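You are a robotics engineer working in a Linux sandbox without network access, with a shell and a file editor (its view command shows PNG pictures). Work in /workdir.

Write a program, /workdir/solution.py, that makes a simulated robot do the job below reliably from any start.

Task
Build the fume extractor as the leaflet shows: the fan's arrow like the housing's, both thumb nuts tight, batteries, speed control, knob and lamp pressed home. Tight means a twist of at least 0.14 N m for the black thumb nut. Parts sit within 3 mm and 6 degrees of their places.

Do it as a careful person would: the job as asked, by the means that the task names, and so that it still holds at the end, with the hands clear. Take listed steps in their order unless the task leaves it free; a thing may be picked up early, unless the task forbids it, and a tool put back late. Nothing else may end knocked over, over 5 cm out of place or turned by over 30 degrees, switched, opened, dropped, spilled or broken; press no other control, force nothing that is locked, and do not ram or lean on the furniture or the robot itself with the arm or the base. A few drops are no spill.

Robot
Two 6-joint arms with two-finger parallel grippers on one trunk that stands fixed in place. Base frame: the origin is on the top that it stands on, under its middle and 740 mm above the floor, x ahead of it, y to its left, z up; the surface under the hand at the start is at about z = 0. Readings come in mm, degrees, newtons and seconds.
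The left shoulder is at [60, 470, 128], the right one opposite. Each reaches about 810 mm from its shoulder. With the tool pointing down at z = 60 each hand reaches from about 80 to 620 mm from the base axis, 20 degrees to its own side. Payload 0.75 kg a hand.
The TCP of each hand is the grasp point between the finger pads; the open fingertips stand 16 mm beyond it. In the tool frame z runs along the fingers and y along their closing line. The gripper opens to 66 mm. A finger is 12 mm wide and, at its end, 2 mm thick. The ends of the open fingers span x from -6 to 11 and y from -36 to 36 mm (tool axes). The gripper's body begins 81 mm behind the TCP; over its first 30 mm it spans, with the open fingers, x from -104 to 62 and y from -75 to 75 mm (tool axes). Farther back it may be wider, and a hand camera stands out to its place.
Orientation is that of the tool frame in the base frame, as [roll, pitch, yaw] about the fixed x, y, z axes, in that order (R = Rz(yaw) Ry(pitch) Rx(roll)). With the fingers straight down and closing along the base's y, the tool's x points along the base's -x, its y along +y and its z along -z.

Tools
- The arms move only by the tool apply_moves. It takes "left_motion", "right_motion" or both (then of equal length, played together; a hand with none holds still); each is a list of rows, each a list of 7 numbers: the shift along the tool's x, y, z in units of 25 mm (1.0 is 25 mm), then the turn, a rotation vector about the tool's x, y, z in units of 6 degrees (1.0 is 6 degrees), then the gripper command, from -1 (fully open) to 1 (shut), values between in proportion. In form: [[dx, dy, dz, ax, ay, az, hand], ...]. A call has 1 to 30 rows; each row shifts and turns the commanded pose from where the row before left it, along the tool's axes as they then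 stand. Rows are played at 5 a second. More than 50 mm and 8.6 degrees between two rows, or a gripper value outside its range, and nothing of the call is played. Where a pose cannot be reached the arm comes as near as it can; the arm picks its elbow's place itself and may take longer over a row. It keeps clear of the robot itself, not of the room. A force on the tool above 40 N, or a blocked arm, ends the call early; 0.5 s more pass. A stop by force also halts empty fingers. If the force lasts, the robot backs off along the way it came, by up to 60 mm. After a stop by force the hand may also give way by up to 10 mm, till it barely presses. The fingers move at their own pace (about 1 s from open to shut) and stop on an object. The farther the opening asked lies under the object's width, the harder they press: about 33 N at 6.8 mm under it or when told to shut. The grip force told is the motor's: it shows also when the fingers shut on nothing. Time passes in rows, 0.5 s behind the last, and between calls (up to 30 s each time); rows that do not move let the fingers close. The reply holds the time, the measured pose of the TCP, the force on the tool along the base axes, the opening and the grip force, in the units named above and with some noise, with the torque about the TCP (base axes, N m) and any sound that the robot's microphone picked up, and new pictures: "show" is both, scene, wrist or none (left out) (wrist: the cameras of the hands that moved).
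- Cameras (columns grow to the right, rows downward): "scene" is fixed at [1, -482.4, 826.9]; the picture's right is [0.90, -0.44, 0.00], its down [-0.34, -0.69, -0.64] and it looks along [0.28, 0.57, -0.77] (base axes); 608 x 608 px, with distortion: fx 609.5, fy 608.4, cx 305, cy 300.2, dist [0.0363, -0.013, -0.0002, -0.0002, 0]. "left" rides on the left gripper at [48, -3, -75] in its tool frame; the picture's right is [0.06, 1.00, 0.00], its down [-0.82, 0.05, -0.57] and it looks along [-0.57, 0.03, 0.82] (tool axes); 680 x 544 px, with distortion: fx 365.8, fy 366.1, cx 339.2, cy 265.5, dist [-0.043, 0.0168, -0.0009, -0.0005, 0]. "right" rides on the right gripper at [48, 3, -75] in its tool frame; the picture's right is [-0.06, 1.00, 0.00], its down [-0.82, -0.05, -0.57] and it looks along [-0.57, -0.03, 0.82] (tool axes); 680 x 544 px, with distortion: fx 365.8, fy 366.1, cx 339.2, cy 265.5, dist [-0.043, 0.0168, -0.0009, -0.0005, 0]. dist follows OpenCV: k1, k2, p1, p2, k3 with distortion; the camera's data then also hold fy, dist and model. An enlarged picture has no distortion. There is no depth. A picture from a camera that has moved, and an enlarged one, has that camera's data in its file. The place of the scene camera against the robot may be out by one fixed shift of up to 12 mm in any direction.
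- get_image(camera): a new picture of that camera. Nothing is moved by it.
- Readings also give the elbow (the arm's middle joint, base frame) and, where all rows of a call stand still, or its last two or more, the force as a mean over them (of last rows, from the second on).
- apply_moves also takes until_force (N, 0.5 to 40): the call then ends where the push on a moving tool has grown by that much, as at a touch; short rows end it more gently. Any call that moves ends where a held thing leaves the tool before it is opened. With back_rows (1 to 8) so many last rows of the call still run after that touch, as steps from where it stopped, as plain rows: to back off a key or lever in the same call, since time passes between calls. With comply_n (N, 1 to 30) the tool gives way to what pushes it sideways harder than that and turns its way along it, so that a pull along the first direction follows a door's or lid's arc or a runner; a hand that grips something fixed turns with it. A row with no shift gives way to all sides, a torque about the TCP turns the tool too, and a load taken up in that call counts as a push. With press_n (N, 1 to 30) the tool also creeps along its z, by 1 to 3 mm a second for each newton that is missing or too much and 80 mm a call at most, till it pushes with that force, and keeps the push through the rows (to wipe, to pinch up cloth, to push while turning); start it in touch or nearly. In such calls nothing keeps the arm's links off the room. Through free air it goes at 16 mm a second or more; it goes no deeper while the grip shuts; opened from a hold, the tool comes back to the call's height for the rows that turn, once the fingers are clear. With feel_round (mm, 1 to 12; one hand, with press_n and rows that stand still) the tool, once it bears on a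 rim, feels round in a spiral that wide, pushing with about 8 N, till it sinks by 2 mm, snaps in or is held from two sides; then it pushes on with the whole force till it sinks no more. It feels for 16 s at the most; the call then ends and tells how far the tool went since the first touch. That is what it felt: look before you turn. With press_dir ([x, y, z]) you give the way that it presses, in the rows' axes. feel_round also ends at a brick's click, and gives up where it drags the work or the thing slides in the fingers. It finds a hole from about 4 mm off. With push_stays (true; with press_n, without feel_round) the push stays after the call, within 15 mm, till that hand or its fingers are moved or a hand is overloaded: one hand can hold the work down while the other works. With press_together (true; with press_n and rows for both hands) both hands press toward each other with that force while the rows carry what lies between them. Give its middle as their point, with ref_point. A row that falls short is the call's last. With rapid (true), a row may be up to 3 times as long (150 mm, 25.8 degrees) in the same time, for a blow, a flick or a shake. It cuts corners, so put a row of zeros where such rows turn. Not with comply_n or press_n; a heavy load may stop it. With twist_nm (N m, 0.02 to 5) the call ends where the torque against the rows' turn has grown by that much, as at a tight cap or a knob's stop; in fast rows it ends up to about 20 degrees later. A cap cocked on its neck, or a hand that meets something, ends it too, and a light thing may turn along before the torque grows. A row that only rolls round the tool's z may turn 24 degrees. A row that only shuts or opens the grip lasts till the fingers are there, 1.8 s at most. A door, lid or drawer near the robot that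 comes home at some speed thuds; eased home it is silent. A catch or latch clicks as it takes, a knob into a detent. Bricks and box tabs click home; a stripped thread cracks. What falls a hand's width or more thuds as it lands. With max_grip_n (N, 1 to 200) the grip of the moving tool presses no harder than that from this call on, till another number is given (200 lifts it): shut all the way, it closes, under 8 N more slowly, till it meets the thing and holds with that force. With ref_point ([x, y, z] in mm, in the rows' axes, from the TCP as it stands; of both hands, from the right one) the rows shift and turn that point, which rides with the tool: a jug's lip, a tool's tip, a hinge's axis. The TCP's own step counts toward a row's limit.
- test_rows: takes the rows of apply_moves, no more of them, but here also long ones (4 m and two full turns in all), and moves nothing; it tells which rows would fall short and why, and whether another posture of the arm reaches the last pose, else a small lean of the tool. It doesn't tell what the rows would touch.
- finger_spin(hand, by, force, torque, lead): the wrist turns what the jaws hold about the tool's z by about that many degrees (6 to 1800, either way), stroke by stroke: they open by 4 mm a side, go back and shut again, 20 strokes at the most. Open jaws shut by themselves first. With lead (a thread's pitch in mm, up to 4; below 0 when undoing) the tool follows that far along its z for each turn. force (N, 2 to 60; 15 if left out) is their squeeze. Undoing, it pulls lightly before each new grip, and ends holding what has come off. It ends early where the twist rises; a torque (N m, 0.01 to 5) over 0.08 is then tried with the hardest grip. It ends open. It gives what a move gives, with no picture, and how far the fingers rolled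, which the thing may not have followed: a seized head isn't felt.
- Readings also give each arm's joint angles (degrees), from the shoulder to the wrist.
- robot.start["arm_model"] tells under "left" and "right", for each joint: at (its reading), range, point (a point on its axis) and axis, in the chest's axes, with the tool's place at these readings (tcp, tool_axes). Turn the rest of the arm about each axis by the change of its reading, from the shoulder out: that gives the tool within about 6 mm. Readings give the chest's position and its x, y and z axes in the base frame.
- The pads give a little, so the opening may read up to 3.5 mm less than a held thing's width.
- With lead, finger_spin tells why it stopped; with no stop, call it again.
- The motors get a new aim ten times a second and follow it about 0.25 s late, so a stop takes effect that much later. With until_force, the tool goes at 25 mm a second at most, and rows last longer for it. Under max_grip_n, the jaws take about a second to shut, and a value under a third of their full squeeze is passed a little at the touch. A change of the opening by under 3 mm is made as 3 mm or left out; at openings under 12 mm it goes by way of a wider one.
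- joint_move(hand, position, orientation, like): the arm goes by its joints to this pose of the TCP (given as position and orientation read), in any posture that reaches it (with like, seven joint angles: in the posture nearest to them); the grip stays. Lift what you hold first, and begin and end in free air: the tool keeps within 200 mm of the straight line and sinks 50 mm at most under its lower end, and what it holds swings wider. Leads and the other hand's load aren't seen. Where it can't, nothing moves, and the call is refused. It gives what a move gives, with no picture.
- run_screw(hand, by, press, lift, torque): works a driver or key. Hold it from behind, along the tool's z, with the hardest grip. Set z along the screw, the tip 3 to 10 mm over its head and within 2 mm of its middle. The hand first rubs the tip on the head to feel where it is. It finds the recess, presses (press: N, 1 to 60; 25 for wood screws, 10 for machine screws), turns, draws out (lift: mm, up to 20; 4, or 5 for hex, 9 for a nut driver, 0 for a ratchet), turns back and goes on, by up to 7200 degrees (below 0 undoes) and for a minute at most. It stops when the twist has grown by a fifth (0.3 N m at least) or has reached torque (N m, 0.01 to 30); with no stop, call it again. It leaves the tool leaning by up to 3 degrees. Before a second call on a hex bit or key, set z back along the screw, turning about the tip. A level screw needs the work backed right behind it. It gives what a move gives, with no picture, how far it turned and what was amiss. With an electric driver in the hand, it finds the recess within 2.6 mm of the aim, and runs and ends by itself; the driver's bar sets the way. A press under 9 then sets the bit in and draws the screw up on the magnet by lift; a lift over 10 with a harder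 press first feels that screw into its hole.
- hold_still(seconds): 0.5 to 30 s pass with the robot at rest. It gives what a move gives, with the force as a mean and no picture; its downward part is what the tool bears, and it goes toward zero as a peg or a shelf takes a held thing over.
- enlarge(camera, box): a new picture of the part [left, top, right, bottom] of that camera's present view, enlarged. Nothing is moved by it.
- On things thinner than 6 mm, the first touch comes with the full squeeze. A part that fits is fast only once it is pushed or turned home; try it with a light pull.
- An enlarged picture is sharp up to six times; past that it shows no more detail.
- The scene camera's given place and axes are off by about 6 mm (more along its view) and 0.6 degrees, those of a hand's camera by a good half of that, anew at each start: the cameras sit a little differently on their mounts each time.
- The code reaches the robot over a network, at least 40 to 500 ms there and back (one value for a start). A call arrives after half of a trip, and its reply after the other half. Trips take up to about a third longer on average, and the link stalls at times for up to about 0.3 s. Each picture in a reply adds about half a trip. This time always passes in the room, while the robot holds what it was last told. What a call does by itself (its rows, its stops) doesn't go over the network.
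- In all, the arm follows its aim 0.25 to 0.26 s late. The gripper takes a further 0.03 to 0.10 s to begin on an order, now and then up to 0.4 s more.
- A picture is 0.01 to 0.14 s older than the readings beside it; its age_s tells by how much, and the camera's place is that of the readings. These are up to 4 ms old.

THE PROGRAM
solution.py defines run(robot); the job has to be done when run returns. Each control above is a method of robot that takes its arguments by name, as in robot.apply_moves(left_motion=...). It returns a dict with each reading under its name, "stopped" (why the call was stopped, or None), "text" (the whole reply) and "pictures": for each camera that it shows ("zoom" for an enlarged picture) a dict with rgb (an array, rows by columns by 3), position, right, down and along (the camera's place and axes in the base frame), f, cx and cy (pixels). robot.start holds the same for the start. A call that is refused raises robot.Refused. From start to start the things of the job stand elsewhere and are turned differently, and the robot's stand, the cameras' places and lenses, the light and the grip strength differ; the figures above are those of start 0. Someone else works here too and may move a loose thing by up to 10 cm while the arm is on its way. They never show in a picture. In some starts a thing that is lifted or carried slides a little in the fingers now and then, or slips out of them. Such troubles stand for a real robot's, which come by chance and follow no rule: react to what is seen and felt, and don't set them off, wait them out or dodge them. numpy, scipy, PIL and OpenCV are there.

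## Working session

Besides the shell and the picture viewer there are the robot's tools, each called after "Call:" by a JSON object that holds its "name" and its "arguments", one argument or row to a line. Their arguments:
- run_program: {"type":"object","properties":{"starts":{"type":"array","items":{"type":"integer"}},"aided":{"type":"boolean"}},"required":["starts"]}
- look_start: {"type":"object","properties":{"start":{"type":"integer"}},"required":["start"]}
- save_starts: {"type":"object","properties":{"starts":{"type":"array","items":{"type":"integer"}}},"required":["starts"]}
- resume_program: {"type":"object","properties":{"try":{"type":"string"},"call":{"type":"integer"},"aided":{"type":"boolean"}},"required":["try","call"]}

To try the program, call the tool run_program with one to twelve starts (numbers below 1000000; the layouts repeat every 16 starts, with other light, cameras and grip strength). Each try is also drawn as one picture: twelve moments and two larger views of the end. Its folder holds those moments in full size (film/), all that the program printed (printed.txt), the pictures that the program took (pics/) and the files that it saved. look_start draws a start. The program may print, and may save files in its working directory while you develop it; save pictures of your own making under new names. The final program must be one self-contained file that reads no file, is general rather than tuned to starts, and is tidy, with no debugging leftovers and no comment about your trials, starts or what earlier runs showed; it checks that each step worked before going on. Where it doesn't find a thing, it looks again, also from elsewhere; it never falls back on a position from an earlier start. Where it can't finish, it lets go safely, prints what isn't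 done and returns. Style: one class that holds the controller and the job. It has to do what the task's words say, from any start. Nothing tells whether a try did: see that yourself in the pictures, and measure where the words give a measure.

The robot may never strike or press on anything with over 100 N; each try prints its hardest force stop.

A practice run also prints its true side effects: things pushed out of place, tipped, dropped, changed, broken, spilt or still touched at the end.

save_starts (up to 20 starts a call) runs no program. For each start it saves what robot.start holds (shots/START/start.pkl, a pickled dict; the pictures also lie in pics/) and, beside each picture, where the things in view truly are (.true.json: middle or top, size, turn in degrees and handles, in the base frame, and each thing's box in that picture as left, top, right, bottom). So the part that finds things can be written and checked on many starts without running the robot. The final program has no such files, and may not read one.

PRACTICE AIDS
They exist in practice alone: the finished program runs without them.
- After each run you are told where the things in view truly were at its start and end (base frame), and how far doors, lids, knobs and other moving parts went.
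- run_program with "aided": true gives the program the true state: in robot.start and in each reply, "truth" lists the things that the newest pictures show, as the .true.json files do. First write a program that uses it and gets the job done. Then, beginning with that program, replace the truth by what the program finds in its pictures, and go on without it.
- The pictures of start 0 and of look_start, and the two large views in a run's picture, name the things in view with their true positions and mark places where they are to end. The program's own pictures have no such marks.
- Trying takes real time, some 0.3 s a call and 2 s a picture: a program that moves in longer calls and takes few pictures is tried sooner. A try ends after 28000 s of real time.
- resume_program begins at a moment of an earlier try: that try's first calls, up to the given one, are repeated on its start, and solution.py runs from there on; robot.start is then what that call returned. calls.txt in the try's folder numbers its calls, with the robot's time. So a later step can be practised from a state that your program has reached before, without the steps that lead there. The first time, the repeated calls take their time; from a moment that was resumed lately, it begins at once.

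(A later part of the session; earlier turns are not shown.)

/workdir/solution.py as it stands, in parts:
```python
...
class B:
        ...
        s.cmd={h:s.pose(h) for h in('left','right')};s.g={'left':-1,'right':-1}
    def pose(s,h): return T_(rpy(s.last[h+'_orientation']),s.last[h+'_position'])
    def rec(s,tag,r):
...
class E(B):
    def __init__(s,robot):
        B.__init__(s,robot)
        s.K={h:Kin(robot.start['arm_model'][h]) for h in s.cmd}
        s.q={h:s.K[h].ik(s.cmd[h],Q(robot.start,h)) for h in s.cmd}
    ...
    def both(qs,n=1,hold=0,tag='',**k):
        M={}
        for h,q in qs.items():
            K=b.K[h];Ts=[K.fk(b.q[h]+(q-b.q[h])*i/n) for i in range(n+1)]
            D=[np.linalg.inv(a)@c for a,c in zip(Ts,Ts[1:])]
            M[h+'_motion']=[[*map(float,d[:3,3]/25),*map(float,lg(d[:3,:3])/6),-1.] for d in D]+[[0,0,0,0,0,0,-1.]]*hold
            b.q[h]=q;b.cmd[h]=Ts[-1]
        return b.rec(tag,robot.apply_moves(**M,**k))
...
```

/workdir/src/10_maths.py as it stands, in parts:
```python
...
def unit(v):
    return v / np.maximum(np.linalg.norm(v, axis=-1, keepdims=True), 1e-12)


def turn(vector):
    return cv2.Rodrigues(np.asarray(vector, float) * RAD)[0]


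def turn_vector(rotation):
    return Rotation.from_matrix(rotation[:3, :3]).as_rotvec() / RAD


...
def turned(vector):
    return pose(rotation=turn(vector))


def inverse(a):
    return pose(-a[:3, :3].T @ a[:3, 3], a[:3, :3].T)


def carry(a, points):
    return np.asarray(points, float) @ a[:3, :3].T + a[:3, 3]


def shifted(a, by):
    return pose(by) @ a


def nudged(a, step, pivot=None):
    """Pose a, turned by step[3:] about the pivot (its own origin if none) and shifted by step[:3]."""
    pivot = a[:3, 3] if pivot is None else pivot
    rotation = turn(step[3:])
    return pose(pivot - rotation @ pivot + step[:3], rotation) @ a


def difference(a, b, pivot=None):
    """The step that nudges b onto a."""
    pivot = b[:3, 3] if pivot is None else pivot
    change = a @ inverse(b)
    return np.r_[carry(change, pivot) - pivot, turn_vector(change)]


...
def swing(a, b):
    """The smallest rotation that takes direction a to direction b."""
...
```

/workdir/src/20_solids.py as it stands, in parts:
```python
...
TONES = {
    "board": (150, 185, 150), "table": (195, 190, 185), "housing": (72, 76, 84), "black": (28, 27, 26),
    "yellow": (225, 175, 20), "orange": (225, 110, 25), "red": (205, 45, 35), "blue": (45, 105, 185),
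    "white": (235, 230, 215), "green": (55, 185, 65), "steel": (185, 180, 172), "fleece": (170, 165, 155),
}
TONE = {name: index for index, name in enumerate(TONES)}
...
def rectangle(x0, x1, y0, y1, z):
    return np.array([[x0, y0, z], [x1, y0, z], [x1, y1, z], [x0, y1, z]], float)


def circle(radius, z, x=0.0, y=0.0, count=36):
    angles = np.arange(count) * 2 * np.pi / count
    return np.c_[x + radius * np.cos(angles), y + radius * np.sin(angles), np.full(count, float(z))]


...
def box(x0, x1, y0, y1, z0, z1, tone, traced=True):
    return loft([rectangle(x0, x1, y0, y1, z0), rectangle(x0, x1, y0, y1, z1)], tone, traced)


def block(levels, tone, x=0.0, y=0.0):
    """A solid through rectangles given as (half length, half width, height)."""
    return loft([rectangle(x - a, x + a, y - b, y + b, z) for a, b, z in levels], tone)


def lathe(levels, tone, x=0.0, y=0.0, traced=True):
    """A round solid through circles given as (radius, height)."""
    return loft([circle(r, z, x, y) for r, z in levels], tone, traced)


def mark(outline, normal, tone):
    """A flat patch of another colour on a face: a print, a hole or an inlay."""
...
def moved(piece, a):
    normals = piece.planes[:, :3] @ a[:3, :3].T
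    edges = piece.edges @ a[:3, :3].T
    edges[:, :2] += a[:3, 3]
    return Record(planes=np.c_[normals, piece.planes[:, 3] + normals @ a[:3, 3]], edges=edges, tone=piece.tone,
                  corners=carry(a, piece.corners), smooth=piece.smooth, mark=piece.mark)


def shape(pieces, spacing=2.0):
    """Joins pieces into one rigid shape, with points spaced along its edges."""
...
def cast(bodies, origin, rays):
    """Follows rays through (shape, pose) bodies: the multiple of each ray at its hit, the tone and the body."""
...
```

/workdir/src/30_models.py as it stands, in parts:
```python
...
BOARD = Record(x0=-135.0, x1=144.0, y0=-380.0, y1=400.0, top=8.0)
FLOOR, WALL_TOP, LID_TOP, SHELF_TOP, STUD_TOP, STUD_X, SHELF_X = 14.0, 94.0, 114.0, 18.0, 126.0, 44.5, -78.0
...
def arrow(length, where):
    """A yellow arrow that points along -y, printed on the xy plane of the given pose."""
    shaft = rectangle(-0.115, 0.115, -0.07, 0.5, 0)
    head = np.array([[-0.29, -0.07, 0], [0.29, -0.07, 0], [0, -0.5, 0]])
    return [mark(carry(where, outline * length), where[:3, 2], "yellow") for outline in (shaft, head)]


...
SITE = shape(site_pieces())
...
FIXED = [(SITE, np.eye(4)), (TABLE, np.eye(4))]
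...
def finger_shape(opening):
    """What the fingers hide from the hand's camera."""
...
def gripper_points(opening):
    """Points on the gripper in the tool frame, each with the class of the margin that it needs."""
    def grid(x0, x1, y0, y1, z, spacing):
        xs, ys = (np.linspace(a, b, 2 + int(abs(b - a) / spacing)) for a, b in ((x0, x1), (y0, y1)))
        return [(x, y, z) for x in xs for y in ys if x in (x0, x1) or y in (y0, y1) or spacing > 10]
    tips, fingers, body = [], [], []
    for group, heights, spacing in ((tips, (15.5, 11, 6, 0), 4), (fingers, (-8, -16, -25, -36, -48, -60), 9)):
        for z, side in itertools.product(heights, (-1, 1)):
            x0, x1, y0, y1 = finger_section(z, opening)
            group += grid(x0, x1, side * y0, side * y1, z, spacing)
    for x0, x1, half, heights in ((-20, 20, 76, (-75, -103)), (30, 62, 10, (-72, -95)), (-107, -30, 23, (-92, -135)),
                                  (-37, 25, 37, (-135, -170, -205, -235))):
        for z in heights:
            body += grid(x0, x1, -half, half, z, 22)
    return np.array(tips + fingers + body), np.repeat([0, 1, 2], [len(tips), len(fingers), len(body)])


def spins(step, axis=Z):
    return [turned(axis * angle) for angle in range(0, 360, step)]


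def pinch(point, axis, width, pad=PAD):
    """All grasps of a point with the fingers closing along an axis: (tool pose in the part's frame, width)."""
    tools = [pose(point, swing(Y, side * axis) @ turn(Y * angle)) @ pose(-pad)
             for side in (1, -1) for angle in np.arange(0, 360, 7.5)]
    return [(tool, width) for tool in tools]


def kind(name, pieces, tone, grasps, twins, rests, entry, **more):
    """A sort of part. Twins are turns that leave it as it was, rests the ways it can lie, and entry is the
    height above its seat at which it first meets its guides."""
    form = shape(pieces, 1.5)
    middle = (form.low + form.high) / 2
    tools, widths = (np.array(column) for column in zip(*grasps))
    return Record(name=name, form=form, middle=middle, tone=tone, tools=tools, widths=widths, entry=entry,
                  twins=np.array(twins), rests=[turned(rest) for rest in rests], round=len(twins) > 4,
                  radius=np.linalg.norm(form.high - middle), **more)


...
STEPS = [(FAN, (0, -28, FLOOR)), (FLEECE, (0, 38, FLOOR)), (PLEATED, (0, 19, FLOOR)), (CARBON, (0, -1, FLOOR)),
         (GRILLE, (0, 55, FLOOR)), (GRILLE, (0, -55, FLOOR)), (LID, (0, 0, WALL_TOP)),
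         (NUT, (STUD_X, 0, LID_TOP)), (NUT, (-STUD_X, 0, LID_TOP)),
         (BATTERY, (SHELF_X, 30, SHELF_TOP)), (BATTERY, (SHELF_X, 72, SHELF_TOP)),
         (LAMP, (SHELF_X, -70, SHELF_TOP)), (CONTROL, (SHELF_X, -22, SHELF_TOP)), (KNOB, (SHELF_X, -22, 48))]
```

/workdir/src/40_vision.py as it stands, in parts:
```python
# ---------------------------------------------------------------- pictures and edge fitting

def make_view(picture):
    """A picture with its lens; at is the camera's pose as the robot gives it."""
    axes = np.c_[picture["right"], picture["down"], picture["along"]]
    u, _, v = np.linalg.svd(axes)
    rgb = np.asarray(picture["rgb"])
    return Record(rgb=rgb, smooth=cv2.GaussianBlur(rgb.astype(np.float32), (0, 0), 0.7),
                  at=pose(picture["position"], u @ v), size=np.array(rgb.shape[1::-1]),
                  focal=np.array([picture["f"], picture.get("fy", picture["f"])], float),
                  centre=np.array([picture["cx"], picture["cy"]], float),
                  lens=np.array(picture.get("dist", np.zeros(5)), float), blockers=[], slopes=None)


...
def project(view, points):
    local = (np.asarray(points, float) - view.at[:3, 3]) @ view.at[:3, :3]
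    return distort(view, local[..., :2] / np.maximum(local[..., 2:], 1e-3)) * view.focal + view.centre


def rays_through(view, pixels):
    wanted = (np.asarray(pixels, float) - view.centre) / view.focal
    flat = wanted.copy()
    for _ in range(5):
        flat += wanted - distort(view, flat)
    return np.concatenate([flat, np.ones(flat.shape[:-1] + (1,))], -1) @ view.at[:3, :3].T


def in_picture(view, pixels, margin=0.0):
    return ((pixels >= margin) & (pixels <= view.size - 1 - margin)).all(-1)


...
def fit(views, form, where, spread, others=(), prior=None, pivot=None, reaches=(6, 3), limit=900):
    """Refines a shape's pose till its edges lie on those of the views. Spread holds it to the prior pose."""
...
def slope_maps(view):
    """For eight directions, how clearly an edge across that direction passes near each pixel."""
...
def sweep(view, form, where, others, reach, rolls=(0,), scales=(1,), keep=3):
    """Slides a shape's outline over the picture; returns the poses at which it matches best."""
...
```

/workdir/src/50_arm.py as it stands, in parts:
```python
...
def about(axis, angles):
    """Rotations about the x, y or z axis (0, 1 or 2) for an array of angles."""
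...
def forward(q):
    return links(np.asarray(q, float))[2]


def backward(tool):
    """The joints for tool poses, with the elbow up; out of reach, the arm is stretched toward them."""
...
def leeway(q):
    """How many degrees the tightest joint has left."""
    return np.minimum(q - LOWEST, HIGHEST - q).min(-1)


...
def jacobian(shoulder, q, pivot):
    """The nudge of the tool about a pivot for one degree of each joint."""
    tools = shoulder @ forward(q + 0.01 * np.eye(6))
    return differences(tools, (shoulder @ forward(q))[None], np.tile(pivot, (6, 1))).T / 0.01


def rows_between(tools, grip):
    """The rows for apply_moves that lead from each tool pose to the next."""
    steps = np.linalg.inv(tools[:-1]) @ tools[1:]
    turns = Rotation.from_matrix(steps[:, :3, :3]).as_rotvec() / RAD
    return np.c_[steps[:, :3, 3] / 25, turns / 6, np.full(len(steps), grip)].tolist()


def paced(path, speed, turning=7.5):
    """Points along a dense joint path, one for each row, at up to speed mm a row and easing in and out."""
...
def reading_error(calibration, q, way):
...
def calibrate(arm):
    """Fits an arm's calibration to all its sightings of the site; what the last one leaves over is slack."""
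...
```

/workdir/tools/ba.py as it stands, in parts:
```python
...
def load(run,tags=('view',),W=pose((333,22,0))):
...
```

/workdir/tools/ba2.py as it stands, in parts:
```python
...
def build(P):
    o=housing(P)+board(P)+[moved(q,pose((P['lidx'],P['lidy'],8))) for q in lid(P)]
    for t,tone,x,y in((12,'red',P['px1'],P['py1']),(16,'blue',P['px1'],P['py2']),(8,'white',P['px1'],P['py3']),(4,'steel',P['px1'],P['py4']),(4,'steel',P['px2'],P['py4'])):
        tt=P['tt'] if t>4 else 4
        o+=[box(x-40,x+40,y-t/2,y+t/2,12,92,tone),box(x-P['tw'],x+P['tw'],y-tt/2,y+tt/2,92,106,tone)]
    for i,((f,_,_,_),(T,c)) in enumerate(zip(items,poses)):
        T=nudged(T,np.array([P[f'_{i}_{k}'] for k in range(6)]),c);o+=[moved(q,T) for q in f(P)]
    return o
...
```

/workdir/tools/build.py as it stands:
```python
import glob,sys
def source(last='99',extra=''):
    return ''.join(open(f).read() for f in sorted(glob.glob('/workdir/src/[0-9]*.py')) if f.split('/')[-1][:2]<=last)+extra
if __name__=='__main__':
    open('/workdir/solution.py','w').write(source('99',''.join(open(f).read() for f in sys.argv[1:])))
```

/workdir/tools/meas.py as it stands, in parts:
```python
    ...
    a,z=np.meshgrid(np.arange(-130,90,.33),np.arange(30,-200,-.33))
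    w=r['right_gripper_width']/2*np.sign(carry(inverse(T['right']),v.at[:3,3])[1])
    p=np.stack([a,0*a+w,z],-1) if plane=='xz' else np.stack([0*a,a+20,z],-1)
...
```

```bash
cd /workdir; cat > src/45_finding.py <<'E'
# ---------------------------------------------------------------- finding things in pictures

def tone_masks(view):
    """For each tone, the pixels that could show it."""
    if view.masks is None:
        hue, colour, value = cv2.split(cv2.cvtColor(view.smooth / 255, cv2.COLOR_RGB2HSV))
        value = value / max(np.percentile(value, 80), 0.45)

        def hues(low, high, least):
            return ((hue - low) % 360 < (high - low) % 360) & (colour > least) & (value > 0.2)
        board = hues(75, 175, 0.12) & (value > 0.4)
        pale = (colour < 0.33) & (value > 0.42) & ~board
        masks = dict(board=board, table=pale, white=pale, steel=pale, housing=value < 0.75,
                     black=(value < 0.5) & ((colour < 0.5) | (value < 0.22)), yellow=hues(36, 62, 0.55),
                     orange=hues(13, 36, 0.6), red=hues(340, 14, 0.5), blue=hues(195, 235, 0.42),
                     green=hues(95, 150, 0.5))
        view.masks = np.stack([masks[name] for name in TONES])
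    return view.masks


def hull(pixels):
    return cv2.convexHull(np.clip(pixels, -2e3, 3e3).astype(np.float32))[:, 0]


def covered(view, bodies, grow):
    """The pixels that the bodies' pieces cover, the board apart."""
    mask = np.zeros(view.size[::-1], np.uint8)
    for form, where in bodies:
        for piece in form.pieces:
            corners = carry(where, piece.corners)
            if ((corners - view.at[:3, 3]) @ view.at[:3, 2]).min() > 5 and piece.tone > TONE["table"]:
                cv2.fillConvexPoly(mask, np.round(hull(project(view, corners))).astype(np.int32), 1)
    return cv2.dilate(mask, np.ones((2 * grow + 1,) * 2, np.uint8)) > 0


def unexplained(view, bodies, grow):
    """The pixels that show neither a known body nor the fingers."""
    grid = np.stack(np.meshgrid(*(np.arange(0, n, 4) + 1.5 for n in view.size)), -1)
    hidden = np.isfinite(cast(view.blockers, view.at[:3, 3], rays_through(view, grid).reshape(-1, 3))[0])
    hidden = cv2.dilate(hidden.reshape(grid.shape[:2]).astype(np.uint8), np.ones((3, 3), np.uint8))
    return ~covered(view, bodies, grow) & (cv2.resize(hidden, tuple(view.size), interpolation=cv2.INTER_NEAREST) == 0)


def blobs(view, tone, bodies):
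    """Outlines of the unexplained patches of a tone. Pale things on the pale table show by their edges."""
    free = unexplained(view, bodies, 2)
    masks = tone_masks(view)
    if tone in ("white", "steel"):
        rim = np.zeros(free.shape, np.uint8)
        ring = np.concatenate([np.linspace(a, b, 40) for z in (0, BOARD.top) for a, b in itertools.pairwise(
            rectangle(BOARD.x0, BOARD.x1, BOARD.y0, BOARD.y1, z)[[0, 1, 2, 3, 0]])])
        ahead = (ring - view.at[:3, 3]) @ view.at[:3, 2] > 30
        pixels = np.round(project(view, ring).clip(-2e3, 3e3)).astype(int)
        for i in np.flatnonzero(ahead[:-1] & ahead[1:]):
            cv2.line(rim, pixels[i], pixels[i + 1], 1, 7)
        beside_pale = cv2.dilate(masks[TONE[tone]].astype(np.uint8), np.ones((3, 3), np.uint8)) > 0
        mask = (slope_maps(view).max(0) > 0.13) & beside_pale & (rim == 0) & unexplained(view, bodies, 5)
        mask = cv2.erode(cv2.dilate(mask.astype(np.uint8), np.ones((5, 5), np.uint8)), np.ones((7, 7), np.uint8))
        mask = cv2.morphologyEx(mask, cv2.MORPH_CLOSE, np.ones((11, 11), np.uint8))
    else:
        mask = cv2.morphologyEx((masks[TONE[tone]] & free).astype(np.uint8), cv2.MORPH_OPEN, np.ones((3, 3), np.uint8))
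        mask = cv2.morphologyEx(mask, cv2.MORPH_CLOSE, np.ones((5, 5), np.uint8))
    outlines = cv2.findContours(mask, cv2.RETR_EXTERNAL, cv2.CHAIN_APPROX_SIMPLE)[0]
    return [hull(outline[:, 0]) for outline in outlines if cv2.contourArea(cv2.convexHull(outline)) > 40]


def ground_level(place):
    return BOARD.top * (BOARD.x0 < place[0] < BOARD.x1 and BOARD.y0 < place[1] < BOARD.y1)


def in_work_area(place):
    return -360 < place[0] < 205 and abs(place[1]) < 520 and -10 < place[2] < 150


def set_down(kind, lie, place, level=None):
    """The pose of a part that is turned as given, has its middle over a place and touches the ground."""
    rotation = lie[:3, :3]
    level = ground_level(place) if level is None else level
    x, y, _ = np.r_[place[:2], 0] - rotation @ kind.middle
    return pose((x, y, level - (kind.form.corners @ rotation[2]).min()), rotation)


def centroid(outline):
    moments = cv2.moments(outline)
    return np.array([moments["m10"], moments["m01"]]) / max(moments["m00"], 1e-6)


def guesses(view, kind, outline, keep):
    """The resting poses of a part that best explain a blob."""
    solids = [piece for piece in kind.form.pieces if not piece.mark]
    keyed = np.vstack([p.corners for p in solids if p.tone == TONE[kind.tone] or kind.tone == "white"])
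    centre, area, eye, masks = centroid(outline), cv2.contourArea(outline), view.at[:3, 3], tone_masks(view)
    ray = rays_through(view, centre)
    if ray[2] > -0.3:
        return []
    ranked = []
    for rest in kind.rests:
        upright = kind.round and abs(rest[2, 2]) > 0.999
        for spin in spins(360 if upright else 12):
            where = set_down(kind, spin @ rest, (0, 0), 0)
            key = carry(where, (keyed.min(0) + keyed.max(0)) / 2)
            place = eye + ray * (key[2] + 4 - eye[2]) / ray[2]
            level = ground_level(place)
            place = eye + ray * (key[2] + level - eye[2]) / ray[2]
            where = shifted(where, place - key)
            expected = hull(project(view, carry(where, keyed)))
            if not in_work_area(place) or not 0.3 < cv2.contourArea(expected) / area < 3:
                break
            shared = cv2.intersectConvexConvex(outline, (expected + centre - centroid(expected)).astype(np.float32))[0]
            overlap = shared / (area + cv2.contourArea(expected) - shared)
            matches = []
            for piece in solids:
                pixels = project(view, carry(where, 0.4 * piece.corners.mean(0) + 0.6 * piece.corners))
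                u, v = np.round(pixels).clip(0, view.size - 1).astype(int).T
                matches.append(masks[piece.tone, v, u].mean())
            if overlap > 0.5:
                ranked.append((overlap + 0.5 * np.mean(matches), where))
    ranked.sort(key=lambda item: -item[0])
    chosen = []
    for _, where in ranked:
        if len(chosen) < keep and not any(alike(kind, where, other, 25) for other in chosen):
            chosen.append(where)
    return chosen


def nearest_twin(kind, where, other, twins=None):
    """Of the poses that put a part's body where it is, the one that is turned most like another."""
    options = where @ (kind.twins if twins is None else twins)
    return options[(options[:, :3, :3] * other[:3, :3]).sum((1, 2)).argmax()]


def alike(kind, a, b, degrees):
    return np.linalg.norm(difference(nearest_twin(kind, a, b, kind.lookalikes), b)[3:]) < degrees


def agreement(view, form, where, others):
    """How well a view's colours agree with a shape at a pose, and the share of the shape that is in sight."""
    corners = carry(where, form.corners)
    if ((corners - view.at[:3, 3]) @ view.at[:3, 2]).min() < 5:
        return 0.0, 0.0
    pixels = project(view, corners)
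    grid = np.stack(np.meshgrid(*np.linspace(pixels.min(0), pixels.max(0), 56).T), -1).reshape(-1, 2)
    rays = rays_through(view, grid)
    reach, tones, _ = cast([(form, where)], view.at[:3, 3], rays)
    hit = np.isfinite(reach)
    seen = hit & in_picture(view, grid)
    seen[seen] = cast([*others, *view.blockers], view.at[:3, 3], rays[seen])[0] > reach[seen] - 2
    if not seen.any():
        return 0.0, 0.0
    u, v = np.round(grid[seen]).astype(int).T
    counts = np.bincount(tones[seen], minlength=len(TONES))
    hits = np.bincount(tones[seen], tone_masks(view)[tones[seen], v, u], len(TONES))
    return (hits / np.sqrt(np.maximum(counts, 1))).sum() / np.sqrt(counts).sum(), seen.sum() / hit.sum()


def judged(views, kind, where, others, spread, reaches=(6, 3)):
    """A part's pose fitted to views, with a figure from 0 to 1 for how well they bear it out."""
    result = fit(views, kind.form, where, spread, others, reaches=reaches, limit=250)
    colours, shares = np.array([agreement(view, kind.form, result.pose, others) for view in views]).T
    result.share = shares.max()
    result.quality = result.score * (colours @ shares / max(shares.sum(), 1e-6)) ** 2 * min(1.0, 2.5 * result.share)
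    return result


def levelled(kind, where):
    """The pose of a part that lies about so, if it lies flat on the board or the table."""
    up = where[2, :3]
    ups = np.array([rest[2, :3] @ twin[:3, :3] for rest in kind.rests[:kind.flat_rests] for twin in kind.twins])
    best = ups[(ups @ up).argmax()]
    if kind.round:
        best = np.r_[unit(up[:2] + 1e-9) * np.linalg.norm(best[:2]), best[2]]
    return set_down(kind, pose(rotation=swing(where[:3, :3] @ best, Z) @ where[:3, :3]), carry(where, kind.middle))


def locate(views, kind, where, others, reaches=(6, 3)):
    """Fits a loose part: flat on the ground, unless the views clearly say otherwise."""
    free = judged(views, kind, where, others, [5, 5, 2.5, 8, 8, 10], reaches)
    flat = judged(views, kind, levelled(kind, free.pose), others, [3, 3, 0.05, 0.05, 0.05, 5], reaches[-2:])
    return flat if flat.quality > free.quality - 0.04 else free


def views_of(views, place, count):
    """The nearest views that have a place in the picture, clear of the fingers."""
    def shows(view):
        ray = place - view.at[:3, 3]
        return (ray @ view.at[:3, 2] > 20 and in_picture(view, project(view, place), 8)
                and cast([*view.blockers, FIXED[0]], view.at[:3, 3], ray[None])[0][0] > 1)
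    return sorted(filter(shows, views), key=lambda view: np.linalg.norm(place - view.at[:3, 3]))[:count]


def search(views, kind, others):
    """Every place at which the views show a part of a kind that is not among the known bodies, best first."""
    found = []
    for view in views:
        bodies = others + [(kind.form, result.pose) for result in found if result.quality > 0.5]
        for outline in blobs(view, kind.tone, bodies):
            tries = [judged([view], kind, where, others, [5, 5, 1, 1, 1, 10])
                     for where in guesses(view, kind, outline, 4)]
            tries = sorted((t for t in tries if t.quality > 0.15), key=lambda t: -t.quality)[:2]
            if tries:
                near = views_of(views, carry(tries[0].pose, kind.middle), 3) or [view]
                found.append(max((locate(near, kind, t.pose, others) for t in tries), key=lambda t: t.quality))
    return sorted(found, key=lambda result: -result.quality)


def arrow_turn(views, kind, where, others):
    """Of the poses that put a part's body where it is, the one whose yellow marks the views show, and by how
    many square mm of yellow it beats the next."""
    options = where @ kind.lookalikes
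    scores = np.zeros(len(options))
    for view in views:
        pixels = project(view, carry(where, kind.form.corners))
        low, high = pixels.min(0).clip(0, view.size - 1), pixels.max(0).clip(0, view.size - 1)
        grid = np.stack(np.meshgrid(*np.linspace(low, high, 110).T), -1).reshape(-1, 2)
        rays = rays_through(view, grid)
        reach = cast([(kind.form, where)], view.at[:3, 3], rays)[0]
        seen = reach < cast([*others, *view.blockers], view.at[:3, 3], rays)[0]
        u, v = np.round(grid[seen]).astype(int).T
        areas = np.prod((high - low) / 110 / view.focal) * reach[seen] ** 2
        worth = np.where(tone_masks(view)[TONE["yellow"], v, u], 1.0, -0.7) * areas
        scores += [worth @ (cast([(kind.form, o)], view.at[:3, 3], rays[seen])[1] == TONE["yellow"]) for o in options]
    return options[scores.argmax()], scores.max() - np.sort(scores)[-2]


def rough_site(view):
    """The site's pose in the base frame, from where the scene picture shows the green board."""
    cell = 5.0
    xs, ys = np.arange(-300, 1000, cell), np.arange(-800, 800, cell)
    pixels = project(view, np.stack([*np.meshgrid(xs, ys), np.full((len(ys), len(xs)), BOARD.top)], -1))
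    u, v = np.moveaxis(np.round(pixels).clip(0, view.size - 1).astype(int), -1, 0)
    masks = tone_masks(view)
    seen = (1.0 * masks[TONE["board"], v, u] - masks[TONE["table"], v, u]) * in_picture(view, pixels)
    span = np.arange(-460, 461, cell)
    grid = np.stack(np.meshgrid(span, span), -1)
    best = (-np.inf, None)
    for yaw in np.arange(-45, 46, 1.5):
        x, y = np.moveaxis(grid @ turn(yaw * Z)[:2, :2], -1, 0)
        inside = np.minimum(np.minimum(x - BOARD.x0, BOARD.x1 - x), np.minimum(y - BOARD.y0, BOARD.y1 - y))
        pattern = np.where(inside > 0, 1.0, -1.0 * (inside > -40))
        match = cv2.matchTemplate(seen.astype(np.float32), pattern.astype(np.float32), cv2.TM_CCORR)
        _, value, _, (column, row) = cv2.minMaxLoc(match)
        if value > best[0]:
            best = (value, pose((xs[column] + 460, ys[row] + 460, 0), turn(yaw * Z)))
    return best[1]


E
python3 - <<'E'
import re
p='/workdir/src/40_vision.py';s=open(p).read()
s=s.replace("blockers=[], slopes=None)","blockers=[], slopes=None, masks=None)")
open(p,'w').write(s)
p='/workdir/src/20_solids.py';s=open(p).read()
s=s.replace(', "fleece": (170, 165, 155),',',')
open(p,'w').write(s)
p='/workdir/src/30_models.py';s=open(p).read()
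a=s.index('def kind(');b=s.index('STEPS =')
s=s[:a]+'''def make_kind(name, pieces, tone, grasps, twins, entry, stands, lies=(), leans=(), lookalikes=None):
    """A sort of part. Twins are turns that leave it as it was, and lookalikes those that do so but for its
    marks. It may be set down as in stands, and be found so or as in lies and leans. Entry is the height over
    its seat at which it first meets its guides."""
    form = shape(pieces, 1.5)
    middle = (form.low + form.high) / 2
    tools, widths = (np.array(column) for column in zip(*grasps))
    free = np.zeros(len(tools), bool)
    for width in set(widths):
        points = np.einsum("gij,pj->gpi", tools[widths == width, :3, :3], gripper_points(width + 2)[0])
        points = (points + tools[widths == width, None, :3, 3]).astype(np.float32)
        free[widths == width] = np.all([((points @ p.planes[:, :3].T - p.planes[:, 3]).max(-1) > 0).all(-1)
                                        for p in pieces if not p.mark], 0)
    return Record(name=name, form=form, middle=middle, tone=tone, tools=tools[free], widths=widths[free],
                  twins=np.array(twins), lookalikes=np.array(lookalikes or twins), round=len(twins) > 4, entry=entry,
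                  rests=[turned(rest) for rest in (*stands, *lies, *leans)], stands=len(stands),
                  flat_rests=len(stands) + len(lies), radius=np.linalg.norm(form.high - middle))


def plate(name, thickness, tone, medium=None):
    half, tab = thickness / 2, min(thickness, 8)
    pieces = [box(-40, 40, -half, half, 0, 80, tone), box(-11, 11, -tab / 2, tab / 2, 80, 94, tone)]
    if medium:
        face = rectangle(-34, 34, 6, 74, 0)[:, [0, 2, 1]]
        pieces += [mark(face + side * half * Y, side * Y, medium) for side in (-1, 1)]
    return make_kind(name, pieces, tone, pinch((0, 0, 87.5), Y, tab) + pinch((0, 0, 88), X, 22), spins(180),
                     WALL_TOP - FLOOR, stands=[], lies=[0 * X, 90 * X])


def fan_kind():
    pieces = [box(-40, 40, -12.5, 12.5, 0, 80, "black"), *arrow(20, pose((0, 0, 80)))]
    for side, radius, tone in ((1, 37.3, "black"), (-1, 37.3, "black"), (1, 15, "black"), (-1, 12, "yellow")):
        centre = [0, side * (12.5 + 0.05 * (radius < 20)), 40]
        pieces.append(mark(circle(radius, 0)[:, [0, 2, 1]] + centre, side * Y, tone))
    quarters = [pose(40 * Z) @ spin @ pose(-40 * Z) for spin in spins(90, Y)]
    grasps = [grasp for quarter in quarters for place in ((0, 0, 70), (25, 0, 65))
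              for grasp in pinch(carry(quarter, place), Y, 25)]
    return make_kind("fan", pieces, "black", grasps, spins(360), WALL_TOP - FLOOR,
                     stands=[0 * Y, 90 * Y, -90 * Y], lies=[180 * Y, 90 * X, -90 * X],
                     lookalikes=[quarter @ flip for quarter in quarters for flip in spins(180)])


FAN = fan_kind()
FLEECE = plate("fleece filter", 8, "white")
PLEATED = plate("pleated filter", 16, "blue", "black")
CARBON = plate("carbon filter", 12, "red", "black")
GRILLE = plate("grille", 4, "steel")
LID = make_kind(
    "lid", [box(-51, 51, -62, 62, 0, 20, "orange"), block([(6.8, 38.8, 34), (6.8, 38.8, 42), (5, 37, 44)], "black"),
            *[box(-6.6, 6.6, side * 27.6, side * 36.5, 20, 34, "black") for side in (-1, 1)],
            *[mark(circle(2.9, 20, side * STUD_X), Z, "black") for side in (-1, 1)]],
    "orange", pinch((0, 0, 38.5), X, 14), spins(180), STUD_TOP - WALL_TOP, stands=[0 * X])
NUT = make_kind(
    "thumb nut", [lathe([(10.7, 0), (10.7, 12)], "black")],
    "black", pinch((0, 0, 6), Y, 21.5, pad=np.array([2.0, 0, 12])) + pinch((0, 0, 6), Z, 12),
    [spin @ flip for flip in (np.eye(4), pose(12 * Z, turn(180 * Y))) for spin in spins(15)], STUD_TOP - LID_TOP,
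    stands=[0 * X], lies=[90 * Y], leans=[25 * Y, 48 * Y])
BATTERY = make_kind(
    "battery", [block([(18, 9, 0), (19, 10, 1), (19, 10, 62.3)], "yellow"), box(-19, 19, -10, 10, 62.3, 70, "black")],
    "yellow", pinch((0, 0, 48), X, 38) + pinch((0, 0, 22), X, 38) + pinch((0, 0, 59), Y, 20), spins(180),
    39.7 - SHELF_TOP, stands=[0 * X, 90 * X], lies=[90 * Y, 180 * X])
CONTROL = make_kind(
    "speed control", [block([(12, 14, 0), (13, 15, 1), (13, 15, 26)], "white"), lathe([(4.8, 26), (4.8, 29.7)], "steel"),
                      lathe([(3, 29.7), (3, 40.3), (2.3, 41)], "steel")],
    "white", pinch((0, 0, 19), Y, 30) + pinch((0, 0, 19), X, 26), spins(180), 27.7 - SHELF_TOP,
    stands=[0 * X, 90 * Y], lies=[90 * X])
LAMP = make_kind(
    "lamp", [lathe([(1.9, 0), (2.5, 0.6), (2.5, 12)], "steel"), lathe([(6.2, 12), (7.1, 13), (7.1, 38)], "black"),
             lathe([(8.3, 38), (9, 38.7), (9, 51.5), (6.4, 54)], "green")],
    "green", pinch((0, 0, 27), Y, 14.2) + pinch((0, 0, 45), Y, 18), spins(15), 30 - SHELF_TOP,
    stands=[86 * Y], lies=[180 * Y])
KNOB = make_kind(
    "knob", [lathe([(9.7, 0), (9.7, 15), (9, 16)], "red"), mark(circle(8.9, 16), Z, "white")],
    "red", pinch((0, 0, 9), Y, 19.5), spins(15), 11.0, stands=[0 * X, 90 * Y], lies=[180 * Y])

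'''+s[b:]
s=s.replace("((-20, 20, 76, (-75, -103)),","((-20, 20, 76, (-75, -103)), (-20, 20, 30, (-60,)),\n                                 ")
open(p,'w').write(s)
E
cat > src/55_room.py <<'E'
# ---------------------------------------------------------------- room to move

MAP_ORIGIN, MAP_SIZE = np.array([-560.0, -720.0]), np.array([960, 1440])
MARGINS, HEADROOM = (1, 4, 12), np.array([0.5, 3.0, 10.0])


def height_maps(pieces):
    """The heights of the pieces on a grid of 1 mm, widened by each of the margins."""
    heights = np.zeros(MAP_SIZE[::-1], np.float32)
    for piece in sorted(pieces, key=lambda p: p.corners[:, 2].max()):
        outline = np.round(hull(piece.corners[:, :2] - MAP_ORIGIN) * 16).astype(np.int32)
        cv2.fillConvexPoly(heights, outline, float(piece.corners[:, 2].max()), shift=4)
    return np.stack([cv2.dilate(heights, cv2.getStructuringElement(cv2.MORPH_ELLIPSE, (2 * m + 1,) * 2))
                     for m in MARGINS])


def heights_at(maps, classes, points):
    cells = np.clip(np.round(points[..., :2] - MAP_ORIGIN), 0, MAP_SIZE - 1).astype(np.int32)
    return maps[classes, cells[..., 1], cells[..., 0]]


def clearance(maps, tools, points, classes):
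    """For each tool pose, how far the lowest of the points that ride with it stays above its margin."""
    result = np.zeros(len(tools))
    for start in range(0, len(tools), 2000):
        some = tools[start:start + 2000].astype(np.float32)
        placed = np.swapaxes(some[:, :3, :3] @ points.T.astype(np.float32) + some[:, :3, 3:], 1, 2)
        result[start:start + 2000] = (placed[..., 2] - heights_at(maps, classes, placed) - HEADROOM[classes]).min(1)
    return result


def raised(q, by, count=8):
    """A path that lifts the tool: straight up where the arm reaches, else from the shoulder."""
    path = backward(np.array([shifted(forward(q), Z * height) for height in np.linspace(0, by, count)]))
    if leeway(path).min() >= min(0, leeway(q) - 1e-6):
        return path
    return np.linspace(q, q - np.eye(6)[1] * by / np.linalg.norm(forward(q)[:2, 3]) / RAD, count)


E
cat > src/60_motion.py <<'E'
# ---------------------------------------------------------------- the controller and the job

OPEN = 66.0
FRICTION = np.array([0.38, 0.5, 0.5, 0.25, 0.2, 0.33])
PARK = np.array([0.0, -38, 118, 0, 100, 0])


class Trouble(Exception):
    """A step did not go as planned."""


class Builder:
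    """Builds the fume extractor. All poses are in the site frame, as the hands' cameras measure it."""

    def __init__(self, robot):
        self.robot = robot
        self.random = np.random.default_rng(0)
        self.arms = [self.make_arm(side, robot.start) for side in ("left", "right")]
        self.parts, self.views, self.furniture = [], [], []
        self.cached_maps = (None, None)
        self.take(robot.start)

    # ------------------------------------------------------------ readings

    @staticmethod
    def measured(side, reply):
        return pose(reply[side + "_position"],
                    Rotation.from_euler("xyz", reply[side + "_orientation"], degrees=True).as_matrix())

    def make_arm(self, side, start):
        base = pose(np.add(start["chest position"], start["arm_model"][side]["point"][1]))
        mount = inverse(self.measured(side, start)) @ make_view(start["pictures"][side]).at
        return Record(side=side, base=base, rough_shoulder=base, shoulder=base, rough_mount=mount, mount=mount,
                      calibration=np.zeros_like(CALIBRATION_SPREAD), sightings=[], slack=np.zeros(6), way=np.zeros(6),
                      aim=None, opening=OPEN, held=None, friction=np.c_[np.zeros(6), FRICTION],
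                      doubt=np.tile(np.diag([0.3, 0.1]) ** 2, (6, 1, 1)))

    def take(self, reply):
        for arm in self.arms:
            arm.read = backward(inverse(arm.base) @ self.measured(arm.side, reply))
            arm.width, arm.force = reply[arm.side + "_gripper_width"], np.array(reply[arm.side + "_force"])
        return reply

    @staticmethod
    def joints(arm):
        return arm.read + reading_error(arm.calibration, arm.read, arm.way) + arm.slack

    def tool(self, arm):
        return arm.shoulder @ forward(self.joints(arm))

    @staticmethod
    def joints_for(arm, tools):
        return backward(inverse(arm.shoulder) @ tools)

    # ------------------------------------------------------------ moving

    def regain_aim(self, arm):
        """Rows count from the commanded pose; where that is not known, this sets it to where the arm is."""
        if arm.aim is None:
            arm.aim = arm.read + arm.friction[:, 0]
            tool = arm.base @ forward(arm.aim)
            angles = Rotation.from_matrix(tool[:3, :3]).as_euler("xyz", degrees=True)
            self.take(self.robot.joint_move(hand=arm.side, position=tool[:3, 3].tolist(), orientation=angles.tolist(),
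                                            like=self.reply_angles(arm)))

    @staticmethod
    def reply_angles(arm):
        signs = [-1, 1, 1, -1, 1, -1] if arm.side == "left" else 1
        return np.insert(arm.read * signs, 2, 0).tolist()

    def send(self, arm, aims, **options):
        """Plays one row for each set of joint aims."""
        self.regain_aim(arm)
        rows = rows_between(forward(np.vstack([arm.aim, aims])), 1 - 2 * arm.opening / OPEN)
        for start in range(0, len(rows), 30):
            reply = self.take(self.robot.apply_moves(**{arm.side + "_motion": rows[start:start + 30]}, **options))
            if reply["stopped"]:
                arm.aim = None
                return reply
        arm.aim = aims[-1]
        return reply

    def follow(self, arm, path, still=1, learn=True, **options):
        """Leads the joints along a path, with each motor's aim set ahead by its friction."""
        self.regain_aim(arm)
        start = anchor = self.joints(arm)
        push, aims = np.zeros(6), []
        for q in path:
            moving = np.abs(q - anchor) > 0.015
            push, anchor = np.where(moving, np.sign(q - anchor), push), np.where(moving, q, anchor)
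            arm.way = np.where(push != 0, push, arm.way)
            aims.append(q - reading_error(arm.calibration, q, arm.way) - arm.slack
                        + arm.friction[:, 0] + push * arm.friction[:, 1])
        reply = self.send(arm, np.array(aims + aims[-1:] * still), **options)
        if learn and not reply["stopped"]:
            self.learn_friction(arm, push, np.abs(path[-1] - start))
        return reply

    @staticmethod
    def learn_friction(arm, push, travel):
        """Each joint stops short of its aim by its bias and its friction; a Kalman filter tracks both."""
        drift = min(0.3, 0.02 + 0.01 * travel[:5].sum()) + np.minimum(0.15, 0.05 * travel)
        for joint in range(6):
            doubt = arm.doubt[joint] + np.diag([drift[joint], 0.01 + 0.15 * drift[joint]]) ** 2
            if push[joint]:
                effect = np.array([1.0, push[joint]])
                gain = doubt @ effect / (effect @ doubt @ effect + 0.02 ** 2)
                arm.friction[joint] += gain * (arm.aim[joint] - arm.read[joint] - effect @ arm.friction[joint])
                doubt = doubt - np.outer(gain, effect @ doubt)
            arm.doubt[joint] = doubt
        arm.friction[:] = np.clip(arm.friction, [-2.5, 0.08], [2.5, 1.0])

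    def glide(self, arm, goal, speed=20.0, start=None, **options):
        """Moves the tool along a straight line."""
        start = self.tool(arm) if start is None else start
        step = difference(goal, start)
        path = self.joints_for(arm, np.array([nudged(start, step * share) for share in np.linspace(0, 1, 25)]))
        if leeway(path).min() < -5:
            raise Trouble("a straight move is out of reach")
        return self.follow(arm, paced(path, speed), **options)

    def settle(self, arm, goal, point=None, within=0.5, tries=5):
        """Corrects the tool's pose till a point that rides with it is within so many mm of its place."""
        point = goal[:3, 3] if point is None else point
        for attempt in range(tries + 1):
            miss = difference(self.tool(arm), goal, point)
            size = np.linalg.norm(miss * [1, 1, 0.5, 0.8, 0.8, 0.5])
            if size < within or attempt == tries:
                return size
            self.glide(arm, goal, 10.0, still=0)

    def set_opening(self, arm, opening, rows=1, **options):
        self.regain_aim(arm)
        arm.opening = float(np.clip(opening, 0, OPEN))
        return self.send(arm, np.tile(arm.aim, (rows, 1)), **options)

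    def maps(self, without=None):
        """Height maps of all that stands on the table, but for one part."""
        parts = [part for part in self.parts if part is not without and part.pose is not None]
        key = [part.pose.tobytes() for part in parts]
        if key != self.cached_maps[0]:
            pieces = [moved(piece, part.pose) for part in parts for piece in part.kind.form.pieces]
            self.cached_maps = (key, height_maps([*SITE.pieces, *self.furniture, *pieces]))
        return self.cached_maps[1]

    def headroom(self, arm, path):
        """For each set of joints, how far the gripper and its load stay above the widest margin."""
        points = gripper_points(arm.width)[0]
        if arm.held:
            points = np.vstack([points, carry(arm.held.in_hand, arm.held.part.kind.form.points[::5])])
        return clearance(self.maps(), arm.shoulder @ forward(path), points, np.full(len(points), 2))

    def travel(self, arm, goal, speed=44.0):
        """Takes the arm to a set of joints: up as far as needed, across, and down."""
        self.regain_aim(arm)
        start = self.joints(arm)
        heights = (0, 15, 30, 50, 75, 105, 140, 190, 250)
        ups, downs = ([path for path in (raised(q, by) for by in heights)
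                       if leeway(path[-1]) > -8 and self.headroom(arm, path[-1:])[0] >= 0] for q in (start, goal))
        for i, j in sorted(itertools.product(range(len(ups)), range(len(downs))), key=lambda p: sum(p) + max(p) / 9):
            across = np.linspace(ups[i][-1], downs[j][-1], 12 + int(np.abs(ups[i][-1] - downs[j][-1]).max()))
            if self.headroom(arm, across).min() >= 0:
                break
        else:
            raise Trouble("there is no free way for the arm")
        if np.abs(goal - start).max() > 25:
            arm.slack = np.zeros(6)
        for path, pace in ((np.vstack([ups[i], across]), speed), (downs[j][::-1], 18.0)):
            if np.abs(path[-1] - path[0]).max() > 0.01 and self.follow(arm, paced(path, pace))["stopped"]:
                raise Trouble("the arm was stopped on its way")

    def use(self, arm):
        """Makes room for an arm by parking the other one."""
        for other in self.arms:
            if other is not arm and np.abs(self.joints(other) - PARK)[:3].max() > 8:
                self.travel(other, np.r_[PARK[:5], self.joints(other)[5].clip(-90, 90)])
        return arm

E
cat > src/70_looking.py <<'E'
    # ------------------------------------------------------------ looking

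    def bodies(self, without=None):
        return FIXED + [(part.kind.form, part.pose) for part in self.parts
                        if part is not without and part.pose is not None]

    def look(self, arm):
        """Takes a picture with a hand's camera, finds the camera's pose from the site and learns from that."""
        self.regain_aim(arm)
        view = make_view(self.send(arm, arm.aim[None], show="wrist")["pictures"][arm.side])
        tool = self.tool(arm)
        view.at, pivot = tool @ arm.mount, tool[:3, 3]
        fingers = finger_shape(arm.width)
        view.blockers = [(fingers, tool)] + ([(arm.held.part.kind.form, tool @ arm.held.in_hand)] if arm.held else [])
        others = self.bodies()[1:]
        if len(arm.sightings) < 4:
            wide = len(arm.sightings) < 2
            starts = sweep(view, SITE, np.eye(4), others, 70 if wide else 25, (-5, -2.5, 0, 2.5, 5) if wide else (0,),
                           (0.96, 1, 1.04) if wide else (1,))
            result = max((fit([view], SITE, start, [10, 10, 10, 2, 2, 2], others, pivot=pivot, reaches=(8, 5, 3))
                          for start in [np.eye(4), *starts]), key=lambda r: r.score)
        else:
            result = fit([view], SITE, np.eye(4), [1.5, 1.5, 1.5, 0.3, 0.3, 0.3], others, pivot=pivot, reaches=(6, 3))
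        view.score = result.score
        if result.score > 0.35 and result.count > 40:
            view.at = inverse(result.pose) @ view.at
            slopes = jacobian(arm.shoulder, self.joints(arm), pivot)
            spread = (np.linalg.inv(result.information * min(1, 100 / result.count) + 1e-3 * np.eye(6))
                      + slopes @ np.diag(SLACK_SPREAD ** 2) @ slopes.T)
            arm.sightings.append(Record(q=arm.read, way=arm.way, camera=view.at, pivot=pivot, jacobian=slopes,
                                        whitener=np.linalg.inv(np.linalg.cholesky(spread))))
            calibrate(arm)
        view.tool = view.at @ inverse(arm.mount)
        view.blockers = [(fingers, view.tool)]
        return view

    def outlooks(self, arm, target=None, distance=(230, 340), slant=28, count=1500):
        """Random joint sets from which a hand's camera looks down at a target, or anywhere at the work area."""
        draw = self.random.uniform
        targets = np.c_[draw(-280, 160, count), draw(-400, 400, count), np.zeros(count)] if target is None else target
        looking = about(2, draw(0, 360, count)) @ about(1, 180 - slant * np.sqrt(draw(0, 1, count)))
        tools = np.tile(np.eye(4), (count, 1, 1))
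        tools[:, :3, :3] = looking @ about(2, draw(0, 360, count)) @ about(1, np.full(count, 14.0))
        tools[:, :3, 3] = (targets - looking[..., 2] * draw(*distance, count)[:, None]
                           - tools[:, :3, :3] @ arm.mount[:3, 3])
        q = self.joints_for(arm, tools)
        q = q[(leeway(q) > 4) & (np.abs(q[:, 3]) < 70)]
        return q[self.headroom(arm, q) > (12 if len(arm.sightings) > 2 else 35)]

    def effort(self, arm, q):
        """About how many seconds it takes to get to each set of joints."""
        return (np.abs(q - self.joints(arm)) / [25, 25, 30, 38, 38, 38]).max(-1)

    def look_at(self, arm, target, unlike=(), **limits):
        """Looks at a place from nearby, and from another side than some earlier views did."""
        options = self.outlooks(self.use(arm), target, **limits)
        if not len(options):
            raise Trouble("a place can't be looked at")
        cameras = arm.shoulder @ forward(options) @ arm.mount
        novelty = np.min([np.linalg.norm(unit(cameras[:, :3, 3] - target) - unit(view.at[:3, 3] - target), axis=1)
                          + 0.2 * np.linalg.norm(cameras[:, :3, 0] - view.at[:3, 0], axis=1) for view in unlike]
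                         + [np.full(len(options), 0.9)], 0)
        self.travel(arm, options[(self.effort(arm, options) - 10 * novelty).argmin()])
        return self.look(arm)

    def in_sight(self, view, places):
        rays = places - view.at[:3, 3]
        seen = (rays @ view.at[:3, 2] > 30) & in_picture(view, project(view, places), 25)
        seen &= (np.linalg.norm(rays, axis=1) < 430) & (unit(rays)[:, 2] < -0.7)
        seen[seen] = cast([*view.blockers, *self.bodies()], view.at[:3, 3], rays[seen])[0] > 0.98
        return seen

    def scan(self, arm, places, need, count):
        """Looks from where most of the places that need a look are in sight; returns the views."""
        views, lens, fingers = [], self.views[-1], finger_shape(OPEN + 6)
        for _ in range(count):
            options = self.outlooks(arm, count=700)[:90]
            tools = arm.shoulder @ forward(options)
            gains = np.array([need @ self.in_sight(Record(**{**vars(lens), "at": tool @ arm.mount,
                                                             "blockers": [(fingers, tool)]}), places) for tool in tools])
            if gains.max() < 14:
                break
            self.travel(self.use(arm), options[(gains / (6 + self.effort(arm, options))).argmax()])
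            views.append(self.look(arm))
            need[self.in_sight(views[-1], places)] *= 0.25
        return views

    def survey(self):
        """Finds the site, calibrates both arms on it and takes pictures of the whole work area."""
        site = rough_site(make_view(self.robot.start["pictures"]["scene"]))
        for arm in self.arms:
            arm.shoulder = arm.rough_shoulder = inverse(site) @ arm.base
        stands = [(inverse(site)[:3, 3], 60, 700)] + [(arm.shoulder[:3, 3], 110, 190) for arm in self.arms]
        self.furniture = [lathe([(radius, 0), (radius, top)], "black", *place[:2]) for place, radius, top in stands]
        self.furniture += [box(205 + 15 * i, 400, -330, 330, 0, 30 * (i + 1), "white") for i in range(10)]
        self.furniture += [box(-100, 200, -640, BOARD.y0 - 30, 0, 90, "blue")]
        unseen = [box(-330, 200, -420, 420, 0, 105, "black")]
        self.furniture += unseen
        places = np.array([(x, y, 15.0) for x in range(-300, 191, 25) for y in range(-410, 411, 25)])
        need = np.ones(len(places))
        for arm in self.arms[::-1]:
            views = []
            while len(arm.sightings) < 3:
                if len(views) > 7:
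                    raise Trouble("the housing was not found")
                views.append(self.look_at(arm, np.array([-30.0, 0, 30]), views, distance=(280, 380), slant=40))
                need[self.in_sight(views[-1], places)] *= 0.4
            self.views += views
            self.views += self.scan(arm, places, need, 7)
        self.furniture = self.furniture[:-len(unseen)]
        self.cached_maps = (None, None)

E
mkdir -p dev; cat > dev/common.py <<'E'

import pickle, time
np.set_printoptions(precision=2, suppress=True, linewidth=200)
class Logged:
    def __init__(s, robot): s.r = robot; s.start = robot.start; s.Refused = robot.Refused; s.log = []; s.n = 0; s.clock = robot.start.get('clock', 0)
    def __getattr__(s, name):
        def call(**k):
            r = getattr(s.r, name)(**k); s.n += 1; s.clock = r.get('clock', s.clock); s.last = r
            s.log.append((name, k, {a: b for a, b in r.items() if a != 'pictures'}))
            if r.get('stopped'): print('   STOP', s.n, name, r['stopped'])
            return r
        return call
def slim(v): return Record(**{**vars(v), 'smooth': None, 'slopes': None, 'masks': None})
E
cat > dev/survey.py <<'E'
def run(robot):
    robot = Logged(robot); t = time.time()
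    b = Builder(robot)
    look = b.look
    def look2(arm):
        before = b.tool(arm); v = look(arm)
        print(robot.n, round(robot.clock), arm.side, 'score', round(v.score, 2), 'pred err', difference(v.tool, before), 'lag', arm.aim - arm.read, 'h', arm.friction[:, 1])
        return v
    b.look = look2
    try:
        b.survey()
        for a in b.arms: print(a.calibration)
        arm = b.use(b.arms[0])
        for p in ((0, 38, 215), (-55, 262, 160), (-78, 30, 170)):
            goal = pose(p, turn(180 * Y)); b.travel(arm, b.joints_for(arm, goal)); print('goal', p)
            for k in range(6):
                print('  ', difference(b.tool(arm), goal), b.joints(arm) - b.joints_for(arm, goal)); b.glide(arm, goal, 10.0, still=0)
    finally:
        pickle.dump(([slim(v) for v in b.views], b.arms, robot.log), open('survey.pkl', 'wb'))
        print('real', time.time() - t, 'sim', robot.clock)
E
echo > src/99_end.py
python3 tools/build.py dev/common.py dev/survey.py
cat > /tmp/t.py <<'E'
import sys,pickle,time;sys.path.insert(0,'/workdir/tools')
t=time.time();exec(open('/workdir/solution.py').read());print(time.time()-t)
for s in range(16):
    d=pickle.load(open(f'/workdir/shots/{s}/start.pkl','rb'));t=time.time();W=rough_site(make_view(d['pictures']['scene']));print(s,W[:3,3],turn_vector(W),round(time.time()-t,2))
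for k,_ in STEPS: print(k.name,len(k.tools),end='; ')
E
python3 /tmp/t.py
```

```text
2.1695759296417236
0 [335.  30.   0.] [0.  0.  1.5] 0.7
1 [330.  25.   0.] [0. 0. 0.] 0.65
2 [330.  20.   0.] [0.  0.  1.5] 0.33
3 [335.  15.   0.] [0.  0.  1.5] 0.31
4 [335.  40.   0.] [0. 0. 0.] 0.31
5 [330.  30.   0.] [0.  0.  1.5] 0.35
6 [335.  10.   0.] [0.  0.  1.5] 0.59
7 [345.  10.   0.] [0.  0.  1.5] 0.62
8 [340.  10.   0.] [ 0.   0.  -1.5] 0.59
9 [320.  30.   0.] [0.  0.  1.5] 0.62
10 [345.  40.   0.] [ 0.   0.  -1.5] 0.67
11 [340.  25.   0.] [ 0.   0.  -1.5] 0.68
12 [335.   5.   0.] [0. 0. 0.] 0.56
13 [335.  15.   0.] [0.  0.  1.5] 0.39
14 [330.  40.   0.] [0.  0.  1.5] 0.32
15 [320. -30.   0.] [0.  0.  1.5] 0.37
fan 600; fleece filter 146; pleated filter 86; carbon filter 90; grille 154; grille 154; lid 44; thumb nut 192; thumb nut 192; battery 288; battery 288; lamp 173; speed control 192; knob 96; 
```

```bash
cd /workdir; ls src dev
wc -l solution.py
```

```text
dev:
common.py
survey.py

src:
10_maths.py
20_solids.py
30_models.py
40_vision.py
45_finding.py
50_arm.py
55_room.py
60_motion.py
70_looking.py
99_end.py
1331 solution.py
```

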